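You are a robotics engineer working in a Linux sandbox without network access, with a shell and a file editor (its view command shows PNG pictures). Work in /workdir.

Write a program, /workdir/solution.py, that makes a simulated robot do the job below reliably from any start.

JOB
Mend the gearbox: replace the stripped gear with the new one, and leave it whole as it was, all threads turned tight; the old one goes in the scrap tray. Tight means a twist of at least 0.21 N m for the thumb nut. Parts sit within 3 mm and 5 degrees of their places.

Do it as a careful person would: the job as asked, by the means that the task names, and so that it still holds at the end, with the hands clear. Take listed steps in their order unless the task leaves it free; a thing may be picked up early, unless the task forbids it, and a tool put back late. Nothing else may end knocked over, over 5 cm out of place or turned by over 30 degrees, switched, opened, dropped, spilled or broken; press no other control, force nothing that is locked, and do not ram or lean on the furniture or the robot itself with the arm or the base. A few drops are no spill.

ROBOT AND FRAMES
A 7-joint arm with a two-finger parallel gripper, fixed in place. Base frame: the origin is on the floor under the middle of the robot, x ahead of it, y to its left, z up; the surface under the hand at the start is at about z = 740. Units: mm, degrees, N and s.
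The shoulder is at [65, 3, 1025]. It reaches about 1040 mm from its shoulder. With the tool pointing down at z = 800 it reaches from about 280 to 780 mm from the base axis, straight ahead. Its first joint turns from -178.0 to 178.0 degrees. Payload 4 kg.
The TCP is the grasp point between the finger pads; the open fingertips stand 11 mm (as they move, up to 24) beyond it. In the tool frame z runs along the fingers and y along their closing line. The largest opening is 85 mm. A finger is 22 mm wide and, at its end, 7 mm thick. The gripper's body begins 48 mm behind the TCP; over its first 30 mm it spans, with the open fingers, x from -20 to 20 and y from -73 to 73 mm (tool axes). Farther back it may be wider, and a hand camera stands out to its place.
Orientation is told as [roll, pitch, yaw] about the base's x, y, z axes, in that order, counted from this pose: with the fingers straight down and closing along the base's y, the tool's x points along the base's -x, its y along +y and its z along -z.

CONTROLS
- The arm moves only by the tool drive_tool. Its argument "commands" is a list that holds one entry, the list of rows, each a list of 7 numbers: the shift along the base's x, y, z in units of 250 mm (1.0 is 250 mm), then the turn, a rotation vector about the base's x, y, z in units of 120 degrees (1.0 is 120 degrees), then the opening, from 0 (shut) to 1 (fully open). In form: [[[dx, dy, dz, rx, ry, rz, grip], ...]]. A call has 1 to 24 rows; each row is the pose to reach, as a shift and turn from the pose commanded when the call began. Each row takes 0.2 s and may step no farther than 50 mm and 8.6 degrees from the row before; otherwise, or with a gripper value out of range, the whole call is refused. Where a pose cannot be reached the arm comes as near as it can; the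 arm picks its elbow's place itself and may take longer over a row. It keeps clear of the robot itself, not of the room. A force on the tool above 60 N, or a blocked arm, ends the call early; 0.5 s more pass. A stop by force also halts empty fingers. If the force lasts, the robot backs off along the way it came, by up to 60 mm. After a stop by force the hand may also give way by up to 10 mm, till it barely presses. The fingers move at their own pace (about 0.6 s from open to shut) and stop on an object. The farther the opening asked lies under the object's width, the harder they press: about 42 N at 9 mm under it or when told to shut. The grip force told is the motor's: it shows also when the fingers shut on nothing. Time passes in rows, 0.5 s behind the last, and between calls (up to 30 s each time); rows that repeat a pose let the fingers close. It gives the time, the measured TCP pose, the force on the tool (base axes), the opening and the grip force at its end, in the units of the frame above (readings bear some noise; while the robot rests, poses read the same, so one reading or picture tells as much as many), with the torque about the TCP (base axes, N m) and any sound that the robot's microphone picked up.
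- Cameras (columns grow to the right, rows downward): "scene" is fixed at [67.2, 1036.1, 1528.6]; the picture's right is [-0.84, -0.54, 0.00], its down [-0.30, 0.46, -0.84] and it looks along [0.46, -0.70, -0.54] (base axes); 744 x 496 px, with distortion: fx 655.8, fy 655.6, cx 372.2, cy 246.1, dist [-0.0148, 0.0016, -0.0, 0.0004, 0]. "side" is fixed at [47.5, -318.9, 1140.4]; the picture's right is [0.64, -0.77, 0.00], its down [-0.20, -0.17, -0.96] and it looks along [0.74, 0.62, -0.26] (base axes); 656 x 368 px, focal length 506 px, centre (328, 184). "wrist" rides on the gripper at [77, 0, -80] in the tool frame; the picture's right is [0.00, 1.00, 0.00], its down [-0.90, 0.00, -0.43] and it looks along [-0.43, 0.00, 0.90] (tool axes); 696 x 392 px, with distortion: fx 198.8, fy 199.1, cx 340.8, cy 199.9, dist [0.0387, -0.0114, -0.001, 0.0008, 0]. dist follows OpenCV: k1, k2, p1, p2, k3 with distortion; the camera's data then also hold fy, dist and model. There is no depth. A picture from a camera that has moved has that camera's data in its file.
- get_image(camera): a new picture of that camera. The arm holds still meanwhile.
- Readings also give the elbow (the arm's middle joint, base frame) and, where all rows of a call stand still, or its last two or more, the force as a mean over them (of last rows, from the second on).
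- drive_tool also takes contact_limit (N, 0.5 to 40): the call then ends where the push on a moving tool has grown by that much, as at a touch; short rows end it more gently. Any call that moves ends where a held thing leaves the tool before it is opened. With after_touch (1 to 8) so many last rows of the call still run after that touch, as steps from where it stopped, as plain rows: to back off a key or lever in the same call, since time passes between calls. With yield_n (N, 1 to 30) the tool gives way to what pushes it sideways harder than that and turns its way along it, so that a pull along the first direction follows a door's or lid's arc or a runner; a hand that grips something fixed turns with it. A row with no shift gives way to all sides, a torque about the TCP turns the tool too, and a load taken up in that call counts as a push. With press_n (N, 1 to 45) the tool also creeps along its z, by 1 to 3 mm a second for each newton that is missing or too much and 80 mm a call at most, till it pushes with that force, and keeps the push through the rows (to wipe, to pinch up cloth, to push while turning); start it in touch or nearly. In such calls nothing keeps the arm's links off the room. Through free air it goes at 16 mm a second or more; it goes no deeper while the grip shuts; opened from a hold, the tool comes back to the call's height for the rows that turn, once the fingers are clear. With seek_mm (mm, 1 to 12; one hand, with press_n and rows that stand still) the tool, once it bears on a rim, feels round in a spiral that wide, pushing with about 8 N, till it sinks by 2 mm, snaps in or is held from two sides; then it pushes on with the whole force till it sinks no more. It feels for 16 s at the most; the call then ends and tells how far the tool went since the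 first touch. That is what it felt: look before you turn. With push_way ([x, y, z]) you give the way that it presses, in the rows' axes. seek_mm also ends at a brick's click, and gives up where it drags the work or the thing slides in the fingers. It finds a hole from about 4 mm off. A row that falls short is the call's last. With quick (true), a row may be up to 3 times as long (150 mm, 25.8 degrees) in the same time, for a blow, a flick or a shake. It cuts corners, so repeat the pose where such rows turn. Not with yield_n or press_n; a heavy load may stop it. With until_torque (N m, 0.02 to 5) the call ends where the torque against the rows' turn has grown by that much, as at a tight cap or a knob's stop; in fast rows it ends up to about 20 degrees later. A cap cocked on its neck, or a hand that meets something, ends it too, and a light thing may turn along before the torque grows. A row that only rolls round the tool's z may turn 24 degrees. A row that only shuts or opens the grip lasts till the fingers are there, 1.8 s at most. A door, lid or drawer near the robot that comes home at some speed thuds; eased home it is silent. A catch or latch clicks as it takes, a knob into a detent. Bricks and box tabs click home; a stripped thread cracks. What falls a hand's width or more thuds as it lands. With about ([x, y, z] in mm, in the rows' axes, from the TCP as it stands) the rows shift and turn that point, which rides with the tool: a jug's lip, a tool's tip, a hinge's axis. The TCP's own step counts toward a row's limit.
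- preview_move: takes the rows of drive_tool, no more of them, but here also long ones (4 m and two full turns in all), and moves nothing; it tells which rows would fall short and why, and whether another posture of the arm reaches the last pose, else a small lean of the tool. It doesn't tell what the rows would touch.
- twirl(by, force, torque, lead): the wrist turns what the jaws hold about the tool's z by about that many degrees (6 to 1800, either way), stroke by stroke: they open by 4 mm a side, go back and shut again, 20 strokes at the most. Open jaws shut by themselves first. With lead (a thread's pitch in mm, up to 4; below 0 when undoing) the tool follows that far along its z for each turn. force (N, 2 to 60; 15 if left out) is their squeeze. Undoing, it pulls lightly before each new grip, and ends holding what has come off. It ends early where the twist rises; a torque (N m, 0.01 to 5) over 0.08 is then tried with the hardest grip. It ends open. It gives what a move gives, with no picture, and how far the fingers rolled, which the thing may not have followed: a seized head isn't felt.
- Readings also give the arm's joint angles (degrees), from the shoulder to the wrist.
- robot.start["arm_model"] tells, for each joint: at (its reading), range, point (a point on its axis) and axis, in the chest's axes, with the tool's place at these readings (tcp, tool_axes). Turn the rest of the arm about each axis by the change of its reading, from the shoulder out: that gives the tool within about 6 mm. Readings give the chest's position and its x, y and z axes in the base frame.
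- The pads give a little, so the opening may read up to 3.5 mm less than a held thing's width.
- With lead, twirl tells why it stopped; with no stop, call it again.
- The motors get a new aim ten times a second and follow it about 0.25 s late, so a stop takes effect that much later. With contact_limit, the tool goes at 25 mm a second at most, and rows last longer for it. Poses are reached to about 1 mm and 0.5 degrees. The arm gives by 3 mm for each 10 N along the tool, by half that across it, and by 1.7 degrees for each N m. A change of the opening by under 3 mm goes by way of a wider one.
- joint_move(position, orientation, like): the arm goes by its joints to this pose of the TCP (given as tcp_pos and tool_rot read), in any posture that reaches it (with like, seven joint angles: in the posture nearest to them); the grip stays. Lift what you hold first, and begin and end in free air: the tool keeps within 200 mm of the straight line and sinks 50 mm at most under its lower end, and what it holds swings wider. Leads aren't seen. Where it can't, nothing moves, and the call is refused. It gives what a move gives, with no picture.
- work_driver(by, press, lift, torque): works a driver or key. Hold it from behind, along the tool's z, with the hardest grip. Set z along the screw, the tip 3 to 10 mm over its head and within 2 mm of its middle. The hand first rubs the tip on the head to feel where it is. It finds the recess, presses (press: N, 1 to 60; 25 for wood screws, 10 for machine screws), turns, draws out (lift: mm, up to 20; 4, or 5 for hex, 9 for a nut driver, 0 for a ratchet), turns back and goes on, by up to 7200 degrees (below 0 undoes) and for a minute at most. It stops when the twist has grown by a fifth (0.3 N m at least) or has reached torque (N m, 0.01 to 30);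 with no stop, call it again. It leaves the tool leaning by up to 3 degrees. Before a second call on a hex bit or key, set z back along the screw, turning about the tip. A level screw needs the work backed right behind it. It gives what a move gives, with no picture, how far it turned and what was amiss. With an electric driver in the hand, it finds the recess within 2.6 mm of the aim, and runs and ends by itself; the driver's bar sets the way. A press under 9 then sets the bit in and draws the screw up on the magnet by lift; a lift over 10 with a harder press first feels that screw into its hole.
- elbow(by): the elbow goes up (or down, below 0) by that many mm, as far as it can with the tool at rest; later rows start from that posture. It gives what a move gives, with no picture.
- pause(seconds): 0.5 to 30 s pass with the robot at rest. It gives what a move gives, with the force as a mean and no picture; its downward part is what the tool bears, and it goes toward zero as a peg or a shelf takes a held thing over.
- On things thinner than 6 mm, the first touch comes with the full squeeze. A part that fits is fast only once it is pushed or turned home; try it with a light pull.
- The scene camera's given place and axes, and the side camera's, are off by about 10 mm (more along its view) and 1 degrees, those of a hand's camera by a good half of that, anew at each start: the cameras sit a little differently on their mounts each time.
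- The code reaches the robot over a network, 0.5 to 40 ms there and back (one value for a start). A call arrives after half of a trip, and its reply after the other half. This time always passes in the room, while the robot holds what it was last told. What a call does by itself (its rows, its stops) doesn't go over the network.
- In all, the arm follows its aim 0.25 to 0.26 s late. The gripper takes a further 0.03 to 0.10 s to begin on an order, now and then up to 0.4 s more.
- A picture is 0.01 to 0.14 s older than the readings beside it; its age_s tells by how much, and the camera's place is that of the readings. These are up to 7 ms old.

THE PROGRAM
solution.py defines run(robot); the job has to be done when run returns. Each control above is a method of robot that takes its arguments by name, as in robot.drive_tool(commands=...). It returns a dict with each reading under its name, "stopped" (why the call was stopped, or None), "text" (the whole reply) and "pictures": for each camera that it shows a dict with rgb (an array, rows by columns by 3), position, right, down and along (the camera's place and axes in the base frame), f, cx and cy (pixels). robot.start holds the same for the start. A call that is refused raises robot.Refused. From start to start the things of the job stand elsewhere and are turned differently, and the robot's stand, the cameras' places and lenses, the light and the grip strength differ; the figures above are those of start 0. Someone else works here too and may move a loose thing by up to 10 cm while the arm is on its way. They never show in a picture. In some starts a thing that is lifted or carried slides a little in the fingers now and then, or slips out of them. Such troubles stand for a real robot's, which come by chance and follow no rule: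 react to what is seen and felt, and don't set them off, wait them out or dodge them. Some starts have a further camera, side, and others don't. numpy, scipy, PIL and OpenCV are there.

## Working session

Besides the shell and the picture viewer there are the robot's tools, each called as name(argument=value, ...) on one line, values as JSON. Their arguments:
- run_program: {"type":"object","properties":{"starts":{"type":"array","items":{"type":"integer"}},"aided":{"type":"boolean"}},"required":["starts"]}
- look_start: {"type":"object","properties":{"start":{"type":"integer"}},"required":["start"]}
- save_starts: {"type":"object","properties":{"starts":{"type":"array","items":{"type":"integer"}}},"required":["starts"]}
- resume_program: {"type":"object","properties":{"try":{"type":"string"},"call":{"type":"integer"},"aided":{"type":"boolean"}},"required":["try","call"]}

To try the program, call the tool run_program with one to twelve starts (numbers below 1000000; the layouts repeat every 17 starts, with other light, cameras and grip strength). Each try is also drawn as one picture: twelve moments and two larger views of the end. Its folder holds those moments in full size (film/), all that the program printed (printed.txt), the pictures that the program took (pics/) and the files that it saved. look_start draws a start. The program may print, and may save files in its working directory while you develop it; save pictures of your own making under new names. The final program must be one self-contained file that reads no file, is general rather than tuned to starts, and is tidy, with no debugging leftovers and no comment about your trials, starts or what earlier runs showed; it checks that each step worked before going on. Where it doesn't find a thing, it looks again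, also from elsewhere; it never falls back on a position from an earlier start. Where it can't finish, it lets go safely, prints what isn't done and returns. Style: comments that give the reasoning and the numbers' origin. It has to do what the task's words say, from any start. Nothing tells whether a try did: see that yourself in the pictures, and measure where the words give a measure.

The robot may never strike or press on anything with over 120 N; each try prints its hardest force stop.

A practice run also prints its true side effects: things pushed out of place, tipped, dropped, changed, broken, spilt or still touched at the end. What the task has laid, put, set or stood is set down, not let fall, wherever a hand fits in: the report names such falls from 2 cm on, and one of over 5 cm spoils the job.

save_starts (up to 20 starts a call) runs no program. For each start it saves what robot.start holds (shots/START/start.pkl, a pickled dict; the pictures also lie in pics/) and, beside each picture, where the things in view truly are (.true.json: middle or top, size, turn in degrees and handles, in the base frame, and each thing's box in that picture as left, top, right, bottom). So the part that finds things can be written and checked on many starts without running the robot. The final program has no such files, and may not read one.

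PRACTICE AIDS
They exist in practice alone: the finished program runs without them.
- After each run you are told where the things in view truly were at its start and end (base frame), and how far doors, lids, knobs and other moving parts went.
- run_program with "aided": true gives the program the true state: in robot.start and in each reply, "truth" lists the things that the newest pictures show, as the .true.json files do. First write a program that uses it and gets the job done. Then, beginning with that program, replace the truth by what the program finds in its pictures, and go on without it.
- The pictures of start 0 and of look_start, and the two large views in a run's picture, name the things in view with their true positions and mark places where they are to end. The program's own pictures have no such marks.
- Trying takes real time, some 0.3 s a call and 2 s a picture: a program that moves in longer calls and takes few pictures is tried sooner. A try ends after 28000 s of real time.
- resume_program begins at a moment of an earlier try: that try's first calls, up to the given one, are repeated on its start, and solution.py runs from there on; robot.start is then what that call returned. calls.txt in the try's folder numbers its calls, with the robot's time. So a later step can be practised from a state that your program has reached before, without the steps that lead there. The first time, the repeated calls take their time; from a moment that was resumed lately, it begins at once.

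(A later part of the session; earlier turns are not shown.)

```bash
cd /workdir && cat src/p4.py
```

```text
# ---------------------------------------------------------------- knowing where things are

TRAVEL = 108.0      # TCP height at which a held part clears the studs by 17 mm
WORK_YAW = 270.0    # fingers closing across the gearbox; the camera stays clear of the leaflet


class Thing:
    """A loose thing. A part also has a width for the fingers and a seat in the gearbox."""

    def __init__(self, name, shape, width=0.0, seat=None, post_top=SHAFT_TOP):
        self.name, self.shape, self.width = name, shape, width
        self.seat, self.post_top = seat, post_top
        self.pose = None        # where it was last seen, put or lost
        self.fitted = False     # known to sit in its seat
        self.fell = False       # it has left the fingers unasked, so it may lie any way up


class Bench:
    """What stands where, and the looking that keeps it up to date."""

    def __init__(self, hand):
        self.hand = hand
        self.nuts = [Thing("thumb nut", NUT, 28.5, shift(at, 0, NUT_LEVEL), STUD_TOP)
                     for at in (-STUD, STUD)]
        self.cover = Thing("cover", COVER, 36, shift(0, 0, COVER_LEVEL), STUD_TOP)
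        self.small = Thing("small gear", SMALL_GEAR, 29.5, shift(SHAFT_A, 0, UPPER_GEAR))
        self.large = Thing("large gear", LARGE_GEAR, 52, shift(SHAFT_B, 0, UPPER_GEAR))
        self.old = Thing("stripped gear", OLD_GEAR, 44.5, shift(SHAFT_A, 0, LOWER_GEAR))
        self.new = Thing("new gear", NEW_GEAR, 44.5, self.old.seat)
        self.tray = Thing("scrap tray", TRAY)
        self.things = [*self.nuts, self.cover, self.small, self.large, self.old, self.new, self.tray]
        self.gearbox = self.board = self.rails = None
        self.level = TABLE_Z + BOARD_THICK      # the board's top
        self.grey = np.zeros(2)                 # the hue that this camera gives bare metal
        self.bias = np.eye(4)                   # corrects what shade does to the plate's edges
        self.recent = []                        # the last few views
        self.blocked = []                       # places where something unseen was felt

    def travel(self, goal, **options):
        """Go up, over and down, passing above everything on the board."""
        high = [raised(pose, max(0.0, self.level + TRAVEL - pose[2, 3])) for pose in (self.hand.aim, goal)]
        stops = [self.hand.aim, *high, goal]
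        self.hand.go(*[b for a, b in zip(stops, stops[1:]) if b is goal or abs(a - b).max() > 3], **options)

    def look_from(self, pose):
        # A picture may be 0.14 s old, so the arm rests a row before it.
        self.travel(self.hand.drawn_in(pose), gap=WIDE_OPEN, rest=1)
        return self.look()

    def look(self):
        self.recent = self.recent[-5:] + [self.hand.look()]
        return self.recent[-1]

    # The first look round

    def survey(self):
        """Find the gearbox and calibrate on it, then find the board and what lies on it."""
        self.hand.camera.mount = self.hand.camera.told_mount
        for point in ((620, 0), (560, 220), (560, -220), (450, 0)):
            self.hand.swing_to((*point, TABLE_Z + 300))
            guess = self.spot_bearings(self.hand.look(), shift(*point, self.level), 550)
            if guess:
                break
        else:
            raise Trouble("no gearbox in sight")
        self.calibrate(guess[0])
        for part in self.things[:-2]:
            part.fitted = True
        self.move_gearbox(self.gearbox)
        overview = self.look_from(self.station(0, -60, 290))
        self.find_board(overview)
        calibrated, self.bias = self.gearbox, np.eye(4)
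        self.find_gearbox()
        if apart(self.gearbox, calibrated) < 1.5:
            self.bias = between(self.gearbox, calibrated)
        for thing in (self.tray, self.new):
            thing.pose = next(self.sightings(thing), None)
            if thing.pose is None:
                raise Trouble(f"no {thing.name} in sight")
            check(thing)  # DEV
        return True

    def spot_bearings(self, view, middle, reach):
        """The gearbox's pose and its two seals' poses: black rings at the shafts' distance, with
        the blue gear under one. Wood on both sides tells it from its print on the leaflet."""
        # Until it is calibrated the camera may misjudge the distance, and so the size, by 20 mm.
        seals = [fit(SEAL, seed, [view], (0, 1, 2), (1, 1)) for off in (0, 16, -16)
                 for seed in search(SEAL, view, raised(middle, SEAL_LEVEL + off), reach, count=4)]
        scored = [(match(SEAL, seal, [view]), seal) for seal in seals]
        for (score_a, a), (score_b, b) in sorted(itertools.permutations(scored, 2),
                                                 key=lambda pair: -pair[0][0] * pair[1][0]):
            if min(score_a, score_b) < SEEN:
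                continue
            pair = np.array([view.slid_to(seal, middle[2, 3] + SEAL_LEVEL)[:3, 3] for seal in (a, b)])
            along = pair[0] - pair[1]
            if not 0.8 < np.linalg.norm(along) / (SHAFT_A - SHAFT_B) < 1.2:
                continue
            pose = shift(*pair[0], rz=np.degrees(np.arctan2(along[1], along[0])))
            pose = pose @ shift(-SHAFT_A, 0, -SEAL_LEVEL)

            def hues(x, y, z, *half):
                rgb, seen = view.sample(outward(pose @ shift(x, y, z), grid_of(*half, 2.0)))
                return hue_of(rgb[seen] if seen.any() else np.ones((1, 3)))

            grey = np.median(hues(-4, 0, SEAL_LEVEL, 34, 12), 0)
            blue_a, blue_b = (is_blue(*(hues(x, 0, UPPER_GEAR + GEAR_THICK, 16, 34) - grey).T).mean()
                              for x in (SHAFT_A, SHAFT_B))
            wood = min(is_wood(*(hues(0, y, 0, 100, 20) - grey).T).mean() for y in (-75, 75))
            if blue_b > max(0.03, blue_a) and wood > 0.3:
                return pose, pair
        return None

    def calibrate(self, guess):
        """Solve for the camera's mount and the gearbox's pose from many views of the seals.

        Turns show the mount's sideways error, leans its height, and shifts its roll.
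        """
        camera, sights, views = self.hand.camera, [], []
        self.gearbox, unknowns = guess, np.zeros(10)

        def errors(values):
            camera.mount = camera.told_mount @ shift(*values[:6])
            self.gearbox = guess @ shift(*values[6:9], rz=values[9])
            seals = outward(self.gearbox, [(SHAFT_A, 0, SEAL_LEVEL), (SHAFT_B, 0, SEAL_LEVEL)])
            # The told figures hold the answer in place until there are views enough.
            doubt = 0.15 * values / [15, 15, 15, 1.5, 1.5, 1.5, 50, 50, 10, 20]
            return np.concatenate([(view.project(seals) - pixels).ravel()
                                   for view, pixels in zip(views, sights)] + [doubt])

        for x, y, height, *turns in (
                (-20, 0, 170, 180), (-20, 100, 120, 180), (-20, -100, 120, 180), (-70, 0, 110, 180),
                (0, 0, 110, 180, 0, -22), (0, 0, 115, 180, 22), (0, 0, 115, 180, -22),
                (0, 0, 110, 135), (0, 0, 110, 90), (0, 60, 110, 90), (0, 0, 110, 225),
                (-70, -40, 110, 270), (0, -60, 110, 270), (0, 0, 110, 270)):
            point = self.gearbox[:3, 3] + (x, y, height)
            view = self.look_from(tool_pose(point, *turns))
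            found = self.spot_bearings(view, self.gearbox, 70)
            if found:
                views.append(view)
                sights.append(view.project(found[1]))
                unknowns = least_squares(errors, unknowns, loss="soft_l1", f_scale=0.2).x
                errors(unknowns)
            if not views or abs(unknowns[8]) > 30:
                raise Trouble("the gearbox's bearings are not where they seemed to be")
        note("calibrated", len(views), unknowns, np.linalg.norm(errors(unknowns)[:-10].reshape(-1, 2), axis=1)); keep("mount", camera.mount); keep("gearbox", self.gearbox)  # DEV
        if len(views) < 10 or np.percentile(abs(errors(unknowns)), 85) > 0.8:
            raise Trouble("the views of the gearbox disagree")
        self.level = self.gearbox[2, 3]
        strips = np.concatenate([grid_of(90, 2, 2.0, PLATE_THICK) + (0, y, 0) for y in (-34, 34)])
        rgb, seen = views[-1].sample(outward(self.gearbox, strips))
        self.grey = np.median(hue_of(rgb[seen]), 0)

    def station(self, left, ahead, height):
        """A pose for a wide look, placed from the board's middle (at first from the gearbox)."""
        middle = self.gearbox if self.board is None else self.board
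        return tool_pose(middle[:3, 3] + (ahead, left, height), 180, 0, -12)

    def find_board(self, view):
        seeds = search(BOARD, view, self.gearbox, 200, self.grey, count=1)
        if not seeds:
            raise Trouble("no board under the gearbox")
        board = settle(BOARD, seeds[0], [view], FLAT)
        self.board = board if inward(board, (0, 0, 0))[1] > 0 else board @ shift(rz=180)
        view = self.look_from(tool_pose(outward(self.board @ RAILS_ON_BOARD, (0, 30, 150)), 180))
        rails = fit(RAILS, self.board @ RAILS_ON_BOARD, [view], FLAT, (2, 1))
        note("board", numbers(self.board), "rails", numbers(between(self.board, rails)), match(RAILS, rails, [view]))  # DEV
        self.rails = rails if match(RAILS, rails, [view]) > SEEN else self.board @ RAILS_ON_BOARD

    # Following the gearbox, which stands loose on the board

    def move_gearbox(self, pose):
        self.gearbox = pose
        for part in self.things:
            if part.fitted:
                part.pose = pose @ part.seat

    def find_gearbox(self):
        """Measure the base plate's place anew, always with the same two views and an empty hand."""
        for _ in range(3):
            views = self.look_at(self.gearbox)
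            seeds = search(PLATE, views[0], self.gearbox, 130, self.grey, count=1)
            known = [thing for thing in self.things if thing.pose is not None]
            views = [view.without(known) for view in views]
            pose = settle(PLATE, self.gearbox, views, FLAT)
            for other in (settle(PLATE, seed, views, FLAT) for seed in seeds):
                if (match(PLATE, other, views) > 1.3 * match(PLATE, pose, views)
                        and self.has_hue(PLATE, other, views[0])):
                    pose = shift(*other[:3, 3], rz=yaw_of(pose) + wrap(yaw_of(other) - yaw_of(pose), 180))
            note("plate", numbers(pose), "moved", numbers(between(self.gearbox, pose @ self.bias)), match(PLATE, pose, views))  # DEV
            if match(PLATE, pose, views) > SEEN:
                stayed = apart(pose, self.gearbox) < 5
                self.move_gearbox(pose @ self.bias)
                if stayed:
                    return
        raise Trouble("the gearbox is no longer to be seen")

    # Finding loose things

    def look_at(self, pose):
        """Two views of a place: from straight above it, then with the fingers above it."""
        above = tool_pose((*pose[:2, 3], self.level + TRAVEL), WORK_YAW)
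        if self.hand.spare_reach(above) < 0 or self.leaflet_distance(outward(above, hand_points())).min() < 20:
            above = tool_pose(above[:3, 3] - (20, 0, 0), 180, 0, -14)
        return [self.look_from(above @ shift(-60)), self.look_from(above)]

    def has_hue(self, shape, pose, view):
        return shape.hue(*(top_hue(shape, pose, view) - self.grey))

    def may_be_at(self, thing, pose, view):
        """Whether what shows there can be the thing itself, and is not its twin or its print."""
        return self.leaflet_distance(pose[:3, 3]) > 0 and not any(
            apart(other.pose, view.slid_to(pose, other.pose[2, 3])) < 14
            for other in self.things if other is not thing and other.name == thing.name)

    def plausible(self, thing, pose, views):
        """Whether this fit is more than a chance pattern. Straight edges are common, so the
        cover has to show its seals as well."""
        note("  candidate", thing.name, numbers(pose), np.array([match(thing.shape, pose, [view]) for view in views]), top_hue(thing.shape, pose, views[-1]) - self.grey)  # DEV
        seals = [pose @ shift(at, 0, COVER.height) for at in (SHAFT_A, SHAFT_B) if thing is self.cover]
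        if seals: note("  seals", np.array([match(SEAL, seal, views) for seal in seals]))  # DEV
        return (self.may_be_at(thing, pose, views[-1]) and self.has_hue(thing.shape, pose, views[-1])
                and match(thing.shape, pose, views) > SEEN
                and all(match(thing.shape, pose, [view]) > SEEN / 2 for view in views)
                and all(match(SEAL, seal, views) > SEEN for seal in seals))

    def sightings(self, thing):
        """Look over the bench from one station after another, and yield where the thing seems."""
        for station in ((0, -40, 190), (-230, -40, 190), (230, -40, 190), (0, -240, 220),
                        (-420, -160, 220), (420, -160, 220)):
            view = self.look_from(self.station(*station))
            middle = levelled(view.pose, self.level)
            poses = [settle(thing.shape, seed, [view], UPRIGHT)
                     for seed in search(thing.shape, view, middle, 330, self.grey, count=4)]
            for pose in sorted(poses, key=lambda pose: -match(thing.shape, pose, [view])):
                if self.plausible(thing, pose, [view]):
                    yield pose
            if thing.fell:
                yield from (pose for pose, _ in self.wheel_patches(thing, view, middle, 250))

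    def wheel_patches(self, thing, view, near, reach):
        """The patches of colour near a place that may be this wheel, however it lies."""
        if not thing.shape.round:
            return []
        if thing is self.new:       # it has the hue of these
            view = view.without([self.cover])
            view.hide(outward(self.gearbox, FRAME.corners))
            view.hide(outward(self.rails, RAILS.corners))
        return [(pose, pixels) for pose, pixels in patches(thing.shape, view, self.level + 12, self.grey)
                if apart(pose, near) < reach and self.may_be_at(thing, pose, view)]

    def guesses(self, thing, near, views):
        """Poses that the thing may have in two close views: as expected, else at any height."""
        shape = thing.shape
        expected = [near] * int(near[2, 2] > 0.7) + [levelled(near, self.level)] * int(near[2, 2] < 0.99)
        if thing.seat is not None and apart(near, self.gearbox @ thing.seat) < 100:
            expected.append(self.gearbox @ thing.seat)
        yield from sorted((settle(shape, pose, views, FREE) for pose in expected),
                          key=lambda pose: -match(shape, pose, views))
        if thing is self.cover:
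            yield from cover_guesses(views, levelled(near, self.level))
            return
        for height in (0, 20, 40):
            for seed in search(shape, views[-1], levelled(near, self.level + height), 140, self.grey):
                pose = settle(shape, seed, views[-1:], UPRIGHT)
                pose = ranged(shape, pose, views, pose[2, 3] + np.arange(-15, 16, 3))
                yield settle(shape, fit(shape, pose, views, FREE, (2, 1)), views, FREE)

    def floor_under(self, thing, pose):
        """The height above the board at which the thing would lie flat in this place."""
        if thing.seat is not None and apart(pose, self.gearbox @ thing.seat) < 6:
            return thing.seat[2, 3]
        floors = [(PLATE, self.gearbox, PLATE_THICK), (BOARD, self.board, 0.0)]
        if thing is self.cover:
            floors.insert(0, (RAILS, self.rails, RAIL_HEIGHT))
        elif thing is not self.tray:
            floors.insert(0, (TRAY, self.tray.pose, TRAY_FLOOR))
        return next((height for shape, place, height in floors
                     if all(abs(between(place, pose)[:2, 3]) < shape.size)), -BOARD_THICK)

    def rested(self, thing, pose, views):
        """The thing's final pose. A free fit is unsure of height and tilt, so it has to be clearly
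        better than a level one, and that better than one lying on the floor."""
        floor = self.level + self.floor_under(thing, pose)
        top = pose @ shift(z=thing.shape.height)
        choices = [(0.85, FREE, pose), (0.92, UPRIGHT, levelled(top, top[2, 3] - thing.shape.height)),
                   (1.0, FLAT, levelled(top, floor))]
        fits = [(weight, side, settle(side, start, views, freedom))
                for side in ([NUT, UPTURNED_NUT] if thing in self.nuts and thing.fell else [thing.shape])
                for weight, freedom, start in choices]
        note("  rested", np.array([match(side, each, views) for _, side, each in fits]))  # DEV
        _, side, pose = max(fits, key=lambda each: each[0] * match(*each[1:], views))
        return pose @ shift(z=NUT.height, rx=180) if side is UPTURNED_NUT else pose

    def measure(self, thing, near, views):
        """The thing's pose in two close views of a place, or None."""
        found = []
        for pose in self.guesses(thing, near, views):
            if self.plausible(thing, pose, views):
                as_expected = np.linalg.norm((pose - near)[:3, 3]) < 4 and tilt_of(pose) < 12
                if as_expected or match(thing.shape, pose, views) > SURE:
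                    return self.rested(thing, pose, views)
                found.append(pose)
        # A wheel on its rim or leaning steeply shows too little of its face for those fits.
        for (first, a), (second, b) in itertools.product(
                *(self.wheel_patches(thing, view, near, 140) for view in views)):
            if apart(first, second) < 35:
                pose, misfit = fit_outline(thing.shape, second, views, (a, b))
                note("  outline", numbers(pose), pose[:3, 2], float(misfit))  # DEV
                if misfit < 1 and tilt_of(pose) > 42:
                    return pose
        return self.rested(thing, best_of(thing.shape, found, views), views) if found else None

    def find(self, thing):
        """Measure the thing from close by: where it should be, else wherever it is sighted.
        From afar a fallen one may be hidden or strange, so last the whole board is combed."""
        comb = [self.board @ shift(x, y) for x in range(-300, 301, 100) for y in (-40, 90) if thing.fell]
        comb.sort(key=lambda place: apart(place, thing.pose))
        for near in itertools.chain([thing.pose], self.sightings(thing), comb):
            for _ in range(3):
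                pose = self.measure(thing, near, self.look_at(near))
                if pose is None:
                    break
                if apart(pose, near) < 30:
                    if pose[2, 2] < 0 and thing not in self.nuts:       # a gear's sides are alike
                        pose = pose @ shift(z=thing.shape.height, rx=180)
                    thing.pose = pose
                    check(thing)  # DEV
                    return
                near = pose
        raise Trouble(f"the {thing.name} is nowhere to be seen")

    # Room to work in

    def leaflet_distance(self, points):
        """The leaflet, 420 wide, rises at 53 degrees from 20 mm behind the board's far edge."""
        x, y, z = np.moveaxis(inward(self.board, points), -1, 0)
        return np.maximum(0.8 * (y + 170) + 0.6 * (z + BOARD_THICK), abs(x) - 240)

    def distances(self, points, but):
        """The points' least distance from each thing that stands on the bench."""
        others = [(FRAME, self.gearbox), (RAILS, self.rails)]
        others += [(thing.shape, thing.pose) for thing in self.things if thing is not but]
        return np.array([shape.distance(inward(pose, points)).min(-1) for shape, pose in others])

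    def awkwardness(self, tool, part, gaps):
        """A cost for holding the part with the tool in this pose; infinite if it can't be done."""
        spare = self.hand.spare_reach(raised(tool, self.level + TRAVEL - tool[2, 3]))
        yaw = tool_numbers(tool)[3]
        # Leaning far toward or away from the robot runs the wrist into its limits.
        steep = abs(tool[:2, 2] @ tool[:2, 3]) > 0.5 * np.linalg.norm(tool[:2, 3])
        if spare < 0 or steep or not 35 < yaw - bearing(tool) < 325:
            return np.inf
        points = outward(tool, hand_points(*gaps))
        if tilt_of(tool) > 35:      # a hand that lies so low needs bare board beneath it
            points = np.concatenate([points] + [points * (1, 1, 0) + (0, 0, self.level + z) for z in (3, 12)])
        room = np.append(self.distances(points, part),
                         [BOARD.distance(inward(self.board, points)).min(),
                          points[:, 2].min() - self.level + BOARD_THICK,
                          self.leaflet_distance(points).min() - 8])
        if room.min() < 0.5:
            return np.inf
        return ((np.maximum(6 - room, 0) ** 2).sum() + 0.3 * tilt_of(tool) + 0.3 * max(10 - spare, 0)
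                + 0.02 * abs(yaw - WORK_YAW))

    def looks_bare(self, pose, shape):
        """Whether the newest view of this place shows plain wood: things may have been moved."""
        if any(apart(pose, place) < 60 for place in self.blocked):
            return False
        for view in reversed(self.recent):
            rgb, seen = view.sample(outward(pose, grid_of(*np.add(shape.size, 4), 3.0)))
            if seen.mean() > 0.8:
                return is_wood(*(hue_of(rgb[seen]) - self.grey).T).mean() > 0.95
        return True

    def free_places(self, part):
        """Level poses where the part can wait with room for the fingers, the handiest first."""
        length, width = part.shape.size
        spine = grid_of(length - width, 0, 6.0, 1.0)[0]
        places = []
        if part is self.cover:      # on the rails the pads get its whole edge
            for x, y in itertools.product((0, -15, 15, -30, 30), (0, 10, -10)):
                pose = self.rails @ shift(x, y, RAIL_HEIGHT)
                room = self.distances(outward(pose, spine), part)
                if np.delete(room, 1).min() > width + 10:
                    places.append((abs(x) + abs(y) - 1000, pose))
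        for x, y in itertools.product(range(-360, 361, 15), range(-105, 106, 15)):
            pose = self.board @ shift(x, y)
            if abs(x) + length < 390 and self.distances(outward(pose, spine), part).min() > width + 26:
                places.append((apart(pose, self.gearbox @ part.seat) - 0.5 * y, pose))
        places = [pose for _, pose in sorted(places, key=lambda place: place[0])
                  if part is self.cover or box(264, 56)(complex(*inward(self.rails, pose[:3, 3])[:2])) > width]
        return itertools.chain((pose for pose in places if self.looks_bare(pose, part.shape)), places)
```

```bash
cd /workdir && cat src/p5.py
```

```text
# ---------------------------------------------------------------- the repair

STROKE = 235.0      # a nut's turn per grip: ten quick rows, well inside the last joint's range
LIGHT_GRIP = 24.0   # about 14 N on a nut: enough to spin it, too little to drag the gearbox
LEANS = (-31, 63)   # how far the hand can lean over the board: camera down, and wrist down
ASKEW = 8.0         # a part tilted by more is laid flat before it is fitted
TIGHT = 0.31        # 0.21 N m and three times the sensor's noise; at 0.55 the gearbox would turn


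class Repair:
    """The handling of the parts. Each step returns True once it has seen its aim reached."""

    def __init__(self, robot):
        self.robot = robot
        self.hand = Hand(robot)
        self.bench = Bench(self.hand)
        self.held = None        # the part being carried
        self.in_hand = None     # its pose in the tool frame
        self.width = self.opening = WIDE_OPEN   # the gaps that hold it and that free it
        self.missed = []        # the grasps that have failed in this step
        self.tight = set()      # the nuts that were felt to be tight

    def persist(self, step, *arguments):
        """Repeat a step, with an empty hand each time, until it finds its work done."""
        why, self.missed = "it did not stay in place", []
        for _ in range(14):
            try:
                self.let_go()
                if step(*arguments):
                    return
            except (Trouble, self.robot.Refused) as trouble:
                why = trouble
                say("  trouble:", str(why)[:90])  # DEV
        raise Trouble(why)

    # Taking and leaving

    def holds(self):
        return abs(self.hand.gap - self.width) < 4

    def wheel_grasps(self, part):
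        """Ways to hold a gear or nut by its rim, each as (tool pose, width, cost).

        Leaning about the closing line keeps the pads flat on the rim and adds reach.
        """
        for yaw, lean, height in itertools.product(range(0, 360, 10), range(-28, 29, 4), (2.5, 6.0)):
            # With the fingers square to a gear's hex, they will stand square to the gearbox.
            cost = abs(wrap(yaw, 60)) / 6 * (part not in self.bench.nuts) + 0.2 * abs(lean) + 8 * height
            yield part.pose @ shift(z=height, rz=yaw) @ tips_down(lean, part.width), part.width, cost

    def cover_grasps(self, cover):
        """Across its edges; else, where it lies askew or hemmed in, across its two bearings."""
        for yaw, lean in itertools.product((0, 180), range(-40, 41, 4)):
            for x, height in itertools.product((11, -10, 25, -30, 45, -50), (-3.5, 1.0)):
                # Held 11 mm off its middle, the fingers pass the large gear beneath it.
                if abs(lean) < (30 if height < 0 else 5) and tilt_of(cover.pose) < ASKEW:
                    yield (cover.pose @ shift(x, 0, height, rz=yaw) @ tips_down(lean, cover.width),
                           cover.width, abs(x - 11) + 0.6 * abs(lean) + 8 * height)
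            yield (cover.pose @ shift((SHAFT_A + SHAFT_B) / 2, 0, 6.5, rz=90 + yaw)
                   @ tips_down(lean, BEARING_SPAN), BEARING_SPAN, 40 + 3 * abs(lean))

    def tumbled_grasps(self, part):
        """Across a fallen wheel's level diameter, leaning so that it can be turned toward upright."""
        for yaw, lean in itertools.product(range(0, 360, 10), range(-180, 180, 4)):
            middle = part.pose @ shift(z=np.mean(part.shape.prisms[0][1:]), rz=yaw) @ shift(ry=-lean) @ DOWN
            if abs(middle[2, 1]) < 0.09 and middle[2, 2] < -0.86:
                for aside, beyond in itertools.product((-5, 0, 5), (-1, 1.5, 5)):
                    tool = middle @ shift(aside, 0, beyond - fingertip(part.width))
                    _, cost = self.attitude(part, between(tool, part.pose), part.width)
                    yield tool, part.width, cost + abs(aside) - 4 * beyond

    def attitude(self, part, in_hand, width):
        """The best pose in which the hand can bring the part, so held, down on a floor, and a cost.
        Let go at a tilt of up to 40 degrees, a wheel settles flat; at 90 it stands on its rim."""
        choices = []
        for tilt in (*range(-40, 41, 10), -90, 90, 180):
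            pose = shift(0, 0, 0, *tilt * in_hand[1, :3])
            tool = pose @ np.linalg.inv(in_hand)
            lean = np.degrees(np.arctan2(tool[2, 0], -tool[2, 2]))
            too_far = max(0, LEANS[0] - lean, lean - LEANS[1])
            choices.append((abs(tilt) + 2 * max(0, lean - 34) + 50 * too_far, pose, tool))
        cost, pose, tool = min(choices, key=lambda choice: choice[0])
        lowest = min(outward(pose, part.shape.hull)[:, 2].min(), outward(tool, hand_points(width))[:, 2].min() - 1)
        return raised(pose, -lowest), cost

    def close_on(self, part, tool, width, opening):
        """Come down round the part, feeling the last of the way, and shut the fingers."""
        hand, self.width, self.opening = self.hand, width, opening
        self.missed.append(tool)
        over = raised(tool, 24) @ shift(y=-24 * tool[2, 1])     # in the plane of the pads
        self.bench.travel(raised(over, max(0, self.bench.level + TRAVEL - over[2, 3])), gap=opening)
        hand.go(over)
        if hand.go(tool, speed=20, contact_limit=5):
            if np.linalg.norm((hand.pose - tool)[:3, 3]) > 3:
                raise Trouble(f"the fingers met something on their way to the {part.name}")
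            hand.go(raised(hand.aim, 1 + fingertip(width) - fingertip(opening)))
        hand.grip(0)
        if not self.holds():
            raise Trouble(f"the fingers shut to {hand.gap:.0f} mm, which is not the {part.name}")
        self.missed.pop()
        # The fingers draw the part to their middle, and square the cover's edges to their pads.
        self.in_hand = between(hand.pose, part.pose)
        if part is self.bench.cover and width == part.width:
            self.in_hand = shift(rz=-np.degrees(self.in_hand[1, 0] * np.sign(self.in_hand[0, 0]))) @ self.in_hand
        self.in_hand[1, 3] = between(tool, part.pose)[1, 3]

    def best_grasp(self, part):
        """The tool pose, width and opening with the most room, unlike those that have failed."""
        grasps = (self.cover_grasps if part is self.bench.cover else
                  self.wheel_grasps if part.pose[2, 2] > 0.9 else self.tumbled_grasps)
        choices = []
        for tool, width, cost in grasps(part):
            cost += 50 * sum(apart(tool, other) < 15 and abs(tool[:3, 1] @ other[:3, 1]) > 0.9
                             for other in self.missed)
            choices += [(cost + extra + self.bench.awkwardness(tool, part, (width, width + play)),
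                         tool, width, width + play) for play, extra in ((14, 0), (7, 6))]
        cost, *grasp = min(choices, key=lambda choice: choice[0], default=[np.inf])
        if cost == np.inf:
            raise Trouble(f"there is no room to grip the {part.name}")
        note("grasp", part.name, float(cost), tool_numbers(grasp[0]), grasp[1:])  # DEV
        return grasp

    def take(self, part):
        """Grip the part where it was just found, and draw it up off whatever it is on."""
        self.tight.discard(part)
        if part in self.bench.nuts and self.on_post(part):
            self.unscrew(part)
        else:
            self.close_on(part, *self.best_grasp(part))
        self.held, part.fitted = part, False
        self.draw_up()
        if part.pose[2, 2] < np.cos(np.radians(ASKEW)) or self.width != part.width:
            # So held, it reaches lower than a level part, and its place in the hand is unsure.
            self.hand.go(raised(self.hand.aim, self.bench.level + TRAVEL + 30 - self.hand.aim[2, 3]), speed=80)
            raise Trouble(f"the {part.name} has to be laid flat first")

    def draw_up(self):
        """Within the gearbox, lift gently until the held part is off the posts."""
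        hand, bench, part = self.hand, self.bench, self.held
        pose = hand.pose @ self.in_hand
        rise = bench.level + part.post_top + 3 - pose[2, 3]
        if rise < 0 or FRAME.distance(inward(bench.gearbox, pose[:3, 3])) > part.shape.size[1]:
            return
        goal = raised(hand.aim, rise)
        for _ in range(4):
            # The arm gives 0.15 mm per newton across: moving by as much takes the side load off.
            goal = shift(*0.15 * hand.force[:2]) @ goal
            if not hand.go(goal, speed=25, contact_limit=8):
                return
        self.release()
        raise Trouble(f"the {part.name} is wedged")

    def release(self):
        if self.held:
            self.held.pose, self.held = self.hand.pose @ self.in_hand, None
        if self.hand.opening < self.opening:
            self.hand.grip(min(WIDE_OPEN, max(self.opening, self.hand.gap + 7)))
        rise = self.bench.level + TRAVEL - self.hand.aim[2, 3]
        if rise > 3:
            self.hand.go(raised(self.hand.aim, rise))

    def let_go(self):
        """Empty the hand safely: set down what it still holds, and rise clear."""
        part = self.held
        if part:
            self.hand.go(self.hand.aim, rest=4)     # after a slip, arm and fingers come to rest
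            self.hand.forget_aim()
            if self.holds():
                self.draw_up()
                self.park()
            else:
                part.pose = levelled(self.hand.pose @ self.in_hand, self.bench.level)
                part.fell, self.held = True, None
        self.release()

    def tool_for(self, poses):
        """The handiest tool pose that puts the held part in one of these poses, or None."""
        tools = [pose @ np.linalg.inv(self.in_hand) for pose in poses]
        costs = [self.bench.awkwardness(tool, self.held, (self.width, self.opening)) + tilt_of(pose)
                 for tool, pose in zip(tools, poses)]
        return tools[np.argmin(costs)] if min(costs) < np.inf else None

    def set_down(self, tool):
        """Lower the held part until it is felt to rest, and only then open."""
        self.bench.travel(raised(tool, 30), speed=150)      # no loose thing is as high
        self.hand.go(raised(tool, -6), speed=14, contact_limit=3)
        if not self.holds():
            raise Trouble(f"the {self.held.name} has left the fingers")
        if (self.hand.pose - tool)[2, 3] > 10:              # more than a part can have slid
            self.bench.blocked.append(tool @ self.in_hand)
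            raise Trouble(f"something lies where the {self.held.name} was to go")
        self.release()

    def park(self):
        part = self.held
        attitude, _ = self.attitude(part, self.in_hand, self.width)
        for place in self.bench.free_places(part):
            lying = attitude if place[2, 3] < self.bench.level + 1 else np.eye(4)
            tool = self.tool_for([place @ shift(rz=turn) @ lying
                                  for turn in range(0, 360, 15 if part.shape.round else 180)])
            if tool is not None:
                note("park", numbers(tool @ self.in_hand), tool_numbers(tool))  # DEV
                return self.set_down(tool)
        raise Trouble(f"there is no free place for the {part.name}")

    # Fitting

    def on_post(self, part):
        pose = between(self.bench.gearbox, part.pose)
        return (apart(pose, part.seat) < 4 and pose[2, 2] > 0.9
                and part.seat[2, 3] - 4 < pose[2, 3] < part.post_top - 2)

    def seated(self, part):
        pose = between(self.bench.gearbox @ part.seat, part.pose)
        note("seated?", part.name, numbers(pose))  # DEV
        return (np.linalg.norm(pose[:2, 3]) < 2.5 and -4 < pose[2, 3] < 2.5
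                and np.radians(tilt_of(pose)) * part.shape.size[0] < 2)

    def check_hold(self):
        """Measure the part between the pads. It may have slid in their plane, but one view tells
        depth and tilt poorly, so each is freed only where that clearly fits better."""
        part, view = self.held, self.bench.look()
        across, up = self.in_hand[1, :3], (0, 0, 1)
        axes, expected = np.array([np.cross(across, up), across, up]), view.tool @ self.in_hand
        needed = SEEN / 2
        for freedom, sinks in (((0, 5), [0]), ((0, 2, 5), [0, 3, 6, 9]), ((0, 2, 4, 5), [0, 3, 6, 9])):
            pose = best_of(part.shape, [fit(part.shape, raised(expected, -sink), [view], freedom, steps, axes)
                                        for sink in sinks for steps in ((1, 1), (2, 1, 1))], [view])
            score = match(part.shape, pose, [view])
            note("hold", part.name, numbers(between(expected, pose)), score, score > needed)  # DEV
            if score > needed:
                self.in_hand = between(view.tool, pose)
                # A part that has sunk looks much like one that has moved aside.
                needed = score if apart(pose, expected) > 0.9 else 1.1 * score + 0.03
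        part.pose = expected; check(part)  # DEV
        part.pose = view.tool @ self.in_hand; check(part)  # DEV

    def insert(self):
        """Lower the held part over its posts, until it is felt to rest on its seat or thread."""
        hand, bench, part = self.hand, self.bench, self.held
        home = raised(part.seat, THREAD if part in bench.nuts else 0)
        depth = part.post_top - home[2, 3]

        def tool_at_home():
            tool = self.tool_for([bench.gearbox @ home @ shift(rz=turn)
                                  for turn in range(0, 360, part.shape.symmetry)])
            if tool is None:
                raise Trouble(f"the {part.name} can't be fitted as it is held")
            return tool

        bench.travel(raised(tool_at_home(), depth + 17), speed=150, rest=1)
        self.check_hold()
        goal = aim = tool_at_home()
        hand.go(raised(goal, depth + 3), speed=25)
        # The play is about as small as the arm's scatter. Where the part lands on an edge, it is
        # lifted a little and tried again on a widening spiral; pushing would tip it in the fingers.
        lowest, tries = np.inf, 0
        while tries < 14:
            hand.go(raised(aim, -5), speed=7, contact_limit=3)
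            short, push = (hand.pose - goal)[2, 3], hand.force[:2]
            note("insert", part.name, "short %.1f" % short, tries)  # DEV
            if short < 2:
                return
            say("   peck", part.name, "short %.1f" % short, tries, push)  # DEV
            if short < lowest - 2:
                lowest, tries, goal = short, 0, aim
            if np.linalg.norm(push) > 2:    # it rubs on a post, which pushes it the way to go
                goal = shift(*0.6 * push / np.linalg.norm(push)) @ goal
            radius, angle = 0.5 * np.sqrt(tries), 2.4 * tries
            turn = np.degrees(0.7 / part.shape.size[0]) * (0, 1, -1)[tries % 3]
            aim = shift(radius * np.cos(angle), radius * np.sin(angle)) @ goal
            aim = aim @ self.in_hand @ shift(rz=turn) @ np.linalg.inv(self.in_hand)
            hand.go(raised(hand.aim, 1.5), raised(aim, short + 1.5))
            tries += 1
        raise Trouble(f"the {part.name} stops {short:.0f} mm short of its seat")

    # The thumb nuts

    def nut_tool(self, nut, height, yaw):
        """The tool pose on a nut this far above its seat; yaw counts from the wrist's mid-range."""
        seat = self.bench.gearbox @ nut.seat
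        return tool_pose(outward(seat, (0, 0, height + 3 + fingertip(nut.width))), bearing(seat) + 180 + yaw)

    def regrip_nut(self, nut, height, yaw, gap):
        hand, tool = self.hand, self.nut_tool(nut, height, yaw)
        hand.grip(self.opening)
        hand.roll(tool_numbers(tool)[3] - tool_numbers(hand.aim)[3])
        hand.go(tool)
        hand.grip(gap)
        if not self.holds() or hand.gap < LIGHT_GRIP + 1.5:
            raise Trouble("the thumb nut is not between the fingers")

    def nut_height(self, nut):
        return max(0.0, nut.pose[2, 3] - self.bench.level - NUT_LEVEL)

    def unscrew(self, nut):
        """Turn the nut up its thread, until a light pull draws it off."""
        hand, height, lead = self.hand, self.nut_height(nut), PITCH * STROKE / 360
        self.close_on(nut, self.nut_tool(nut, height + lead / 2, -STROKE / 2), nut.width, nut.width + 11)
        nut.fitted = False
        for _ in range(18):
            hand.roll(STROKE)
            height = min(height + lead, THREAD)
            nut.pose = raised(self.bench.gearbox @ nut.seat, height)
            if height == THREAD and not hand.go(raised(hand.aim, 4), speed=10, contact_limit=4):
                self.in_hand = between(hand.aim, raised(nut.pose, 4))
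                self.in_hand[:2, 3] = 0
                hand.grip(0)
                return
            self.regrip_nut(nut, height + lead / 2, -STROKE / 2, LIGHT_GRIP)
        raise Trouble("the thumb nut does not come off")

    def screw_down(self, nut):
        """Spin the nut down with a light grip until it is stiff, then tighten it."""
        hand, height, lead = self.hand, self.nut_height(nut), PITCH * STROKE / 360
        for _ in range(20):
            self.regrip_nut(nut, max(height, 0), STROKE / 2, LIGHT_GRIP)
            hand.go(raised(hand.aim, -lead))    # about 3 N down, which starts the thread
            stiff = hand.roll(-STROKE, until_torque=0.14)
            height -= lead
            nut.pose = raised(self.bench.gearbox @ nut.seat, max(height, 0))
            if (stiff or height < -2 * lead) and self.tighten(nut, max(height, 0)):
                say("   tight at height %.1f" % height)  # DEV
                return
        raise Trouble("the thumb nut does not get tight")

    def tighten(self, nut, height):
        """Turn on in small steps with the full grip, until the twist reads tight twice running."""
        self.regrip_nut(nut, height, 40, 0)
        before = 0.0
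        for _ in range(40):
            self.hand.roll(-2)
            if min(before, self.hand.twist) >= TIGHT:
                return True
            before = self.hand.twist
        return False

    # The steps

    def locate(self, part):
        """Measure the part, and first the gearbox if it lies there: any touch may have shifted it."""
        if apart(part.pose, self.bench.gearbox @ part.seat) < 15:
            self.bench.find_gearbox()
        if not part.fitted:
            self.bench.find(part)

    def take_off(self, part):
        self.locate(part)
        outline = outward(between(self.bench.gearbox, part.pose), grid_of(*part.shape.size, 4.0))
        if not part.fitted and (outline[..., 2].max() < 4 or FRAME.distance(outline * (1, 1, 0)).min() > 0):
            return True
        self.take(part)
        self.park()
        return False

    def scrap(self, part):
        bench = self.bench
        bench.find(bench.tray)
        self.locate(part)
        inside = between(bench.tray.pose, part.pose)
        if abs(inside[:2, 3]).max() < 32 and inside[2, 3] < TRAY_FLOOR + 6:
            return True
        self.take(part)
        # If the tray is beyond the upright hand's reach, the gear touches down on its near edge.
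        poses = [shift(*outward(bench.tray.pose, (0, 0, TRAY_FLOOR + 23 * np.sin(np.radians(lean)))),
                       rz=bearing(bench.tray.pose)) @ shift(ry=-lean) @ shift(rz=turn)
                 for lean in range(0, 25, 2) for turn in range(0, 360, 15)]
        tool = self.tool_for(poses)
        note("scrap", None if tool is None else tool_numbers(tool))  # DEV
        if tool is None:
            raise Trouble("the scrap tray is out of reach")
        self.set_down(tool)
        return False

    def put_on(self, part):
        self.bench.find_gearbox()
        self.bench.find(part)
        part.fitted = self.seated(part)
        if not part.fitted:
            self.take(part)
            self.insert()
            self.release()
        return part.fitted

    def screw_on(self, nut):
        self.bench.find_gearbox()
        self.bench.find(nut)
        nut.fitted = nut in self.tight and self.seated(nut)
        if nut.fitted:
            return True
        self.take(nut)
        self.insert()
        nut.pose, self.held = self.hand.pose @ self.in_hand, None
        self.screw_down(nut)
        self.tight.add(nut)
        return False

    def withdraw(self):
        self.hand.go(self.hand.drawn_in(raised(self.hand.aim, 100)))
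        return True

    def steps(self):
        bench = self.bench
        # The large gear overhangs the stripped one, so it has to come off as well.
        above = [bench.cover, bench.small, bench.large]
        yield "find the gearbox, the new gear and the tray", bench.survey
        for part in bench.nuts + above:
            yield f"take off the {part.name}", self.take_off, part
        yield "put the stripped gear in the scrap tray", self.scrap, bench.old
        for part in [bench.new] + above[::-1]:
            yield f"fit the {part.name}", self.put_on, part
        for nut in bench.nuts:
            yield f"screw the {nut.name} tight", self.screw_on, nut
        yield "take the hand away", self.withdraw


def run(robot):
    robot = Spy(robot)  # DEV
    repair = Repair(robot)
    steps = list(repair.steps())
    for number, (name, *step) in enumerate(steps):
        say(name)  # DEV
        try:
            repair.persist(*step)
        except Trouble as trouble:
            print(f"Could not {name}: {trouble}.")
            print("Not done:", "; ".join(later[0] for later in steps[number:]))
            try:
                repair.persist(lambda: True)
            except Trouble as last:
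                print(f"The hand could not be cleared: {last}.")
            return
    print("The gearbox is mended and the stripped gear lies in the scrap tray.")
```

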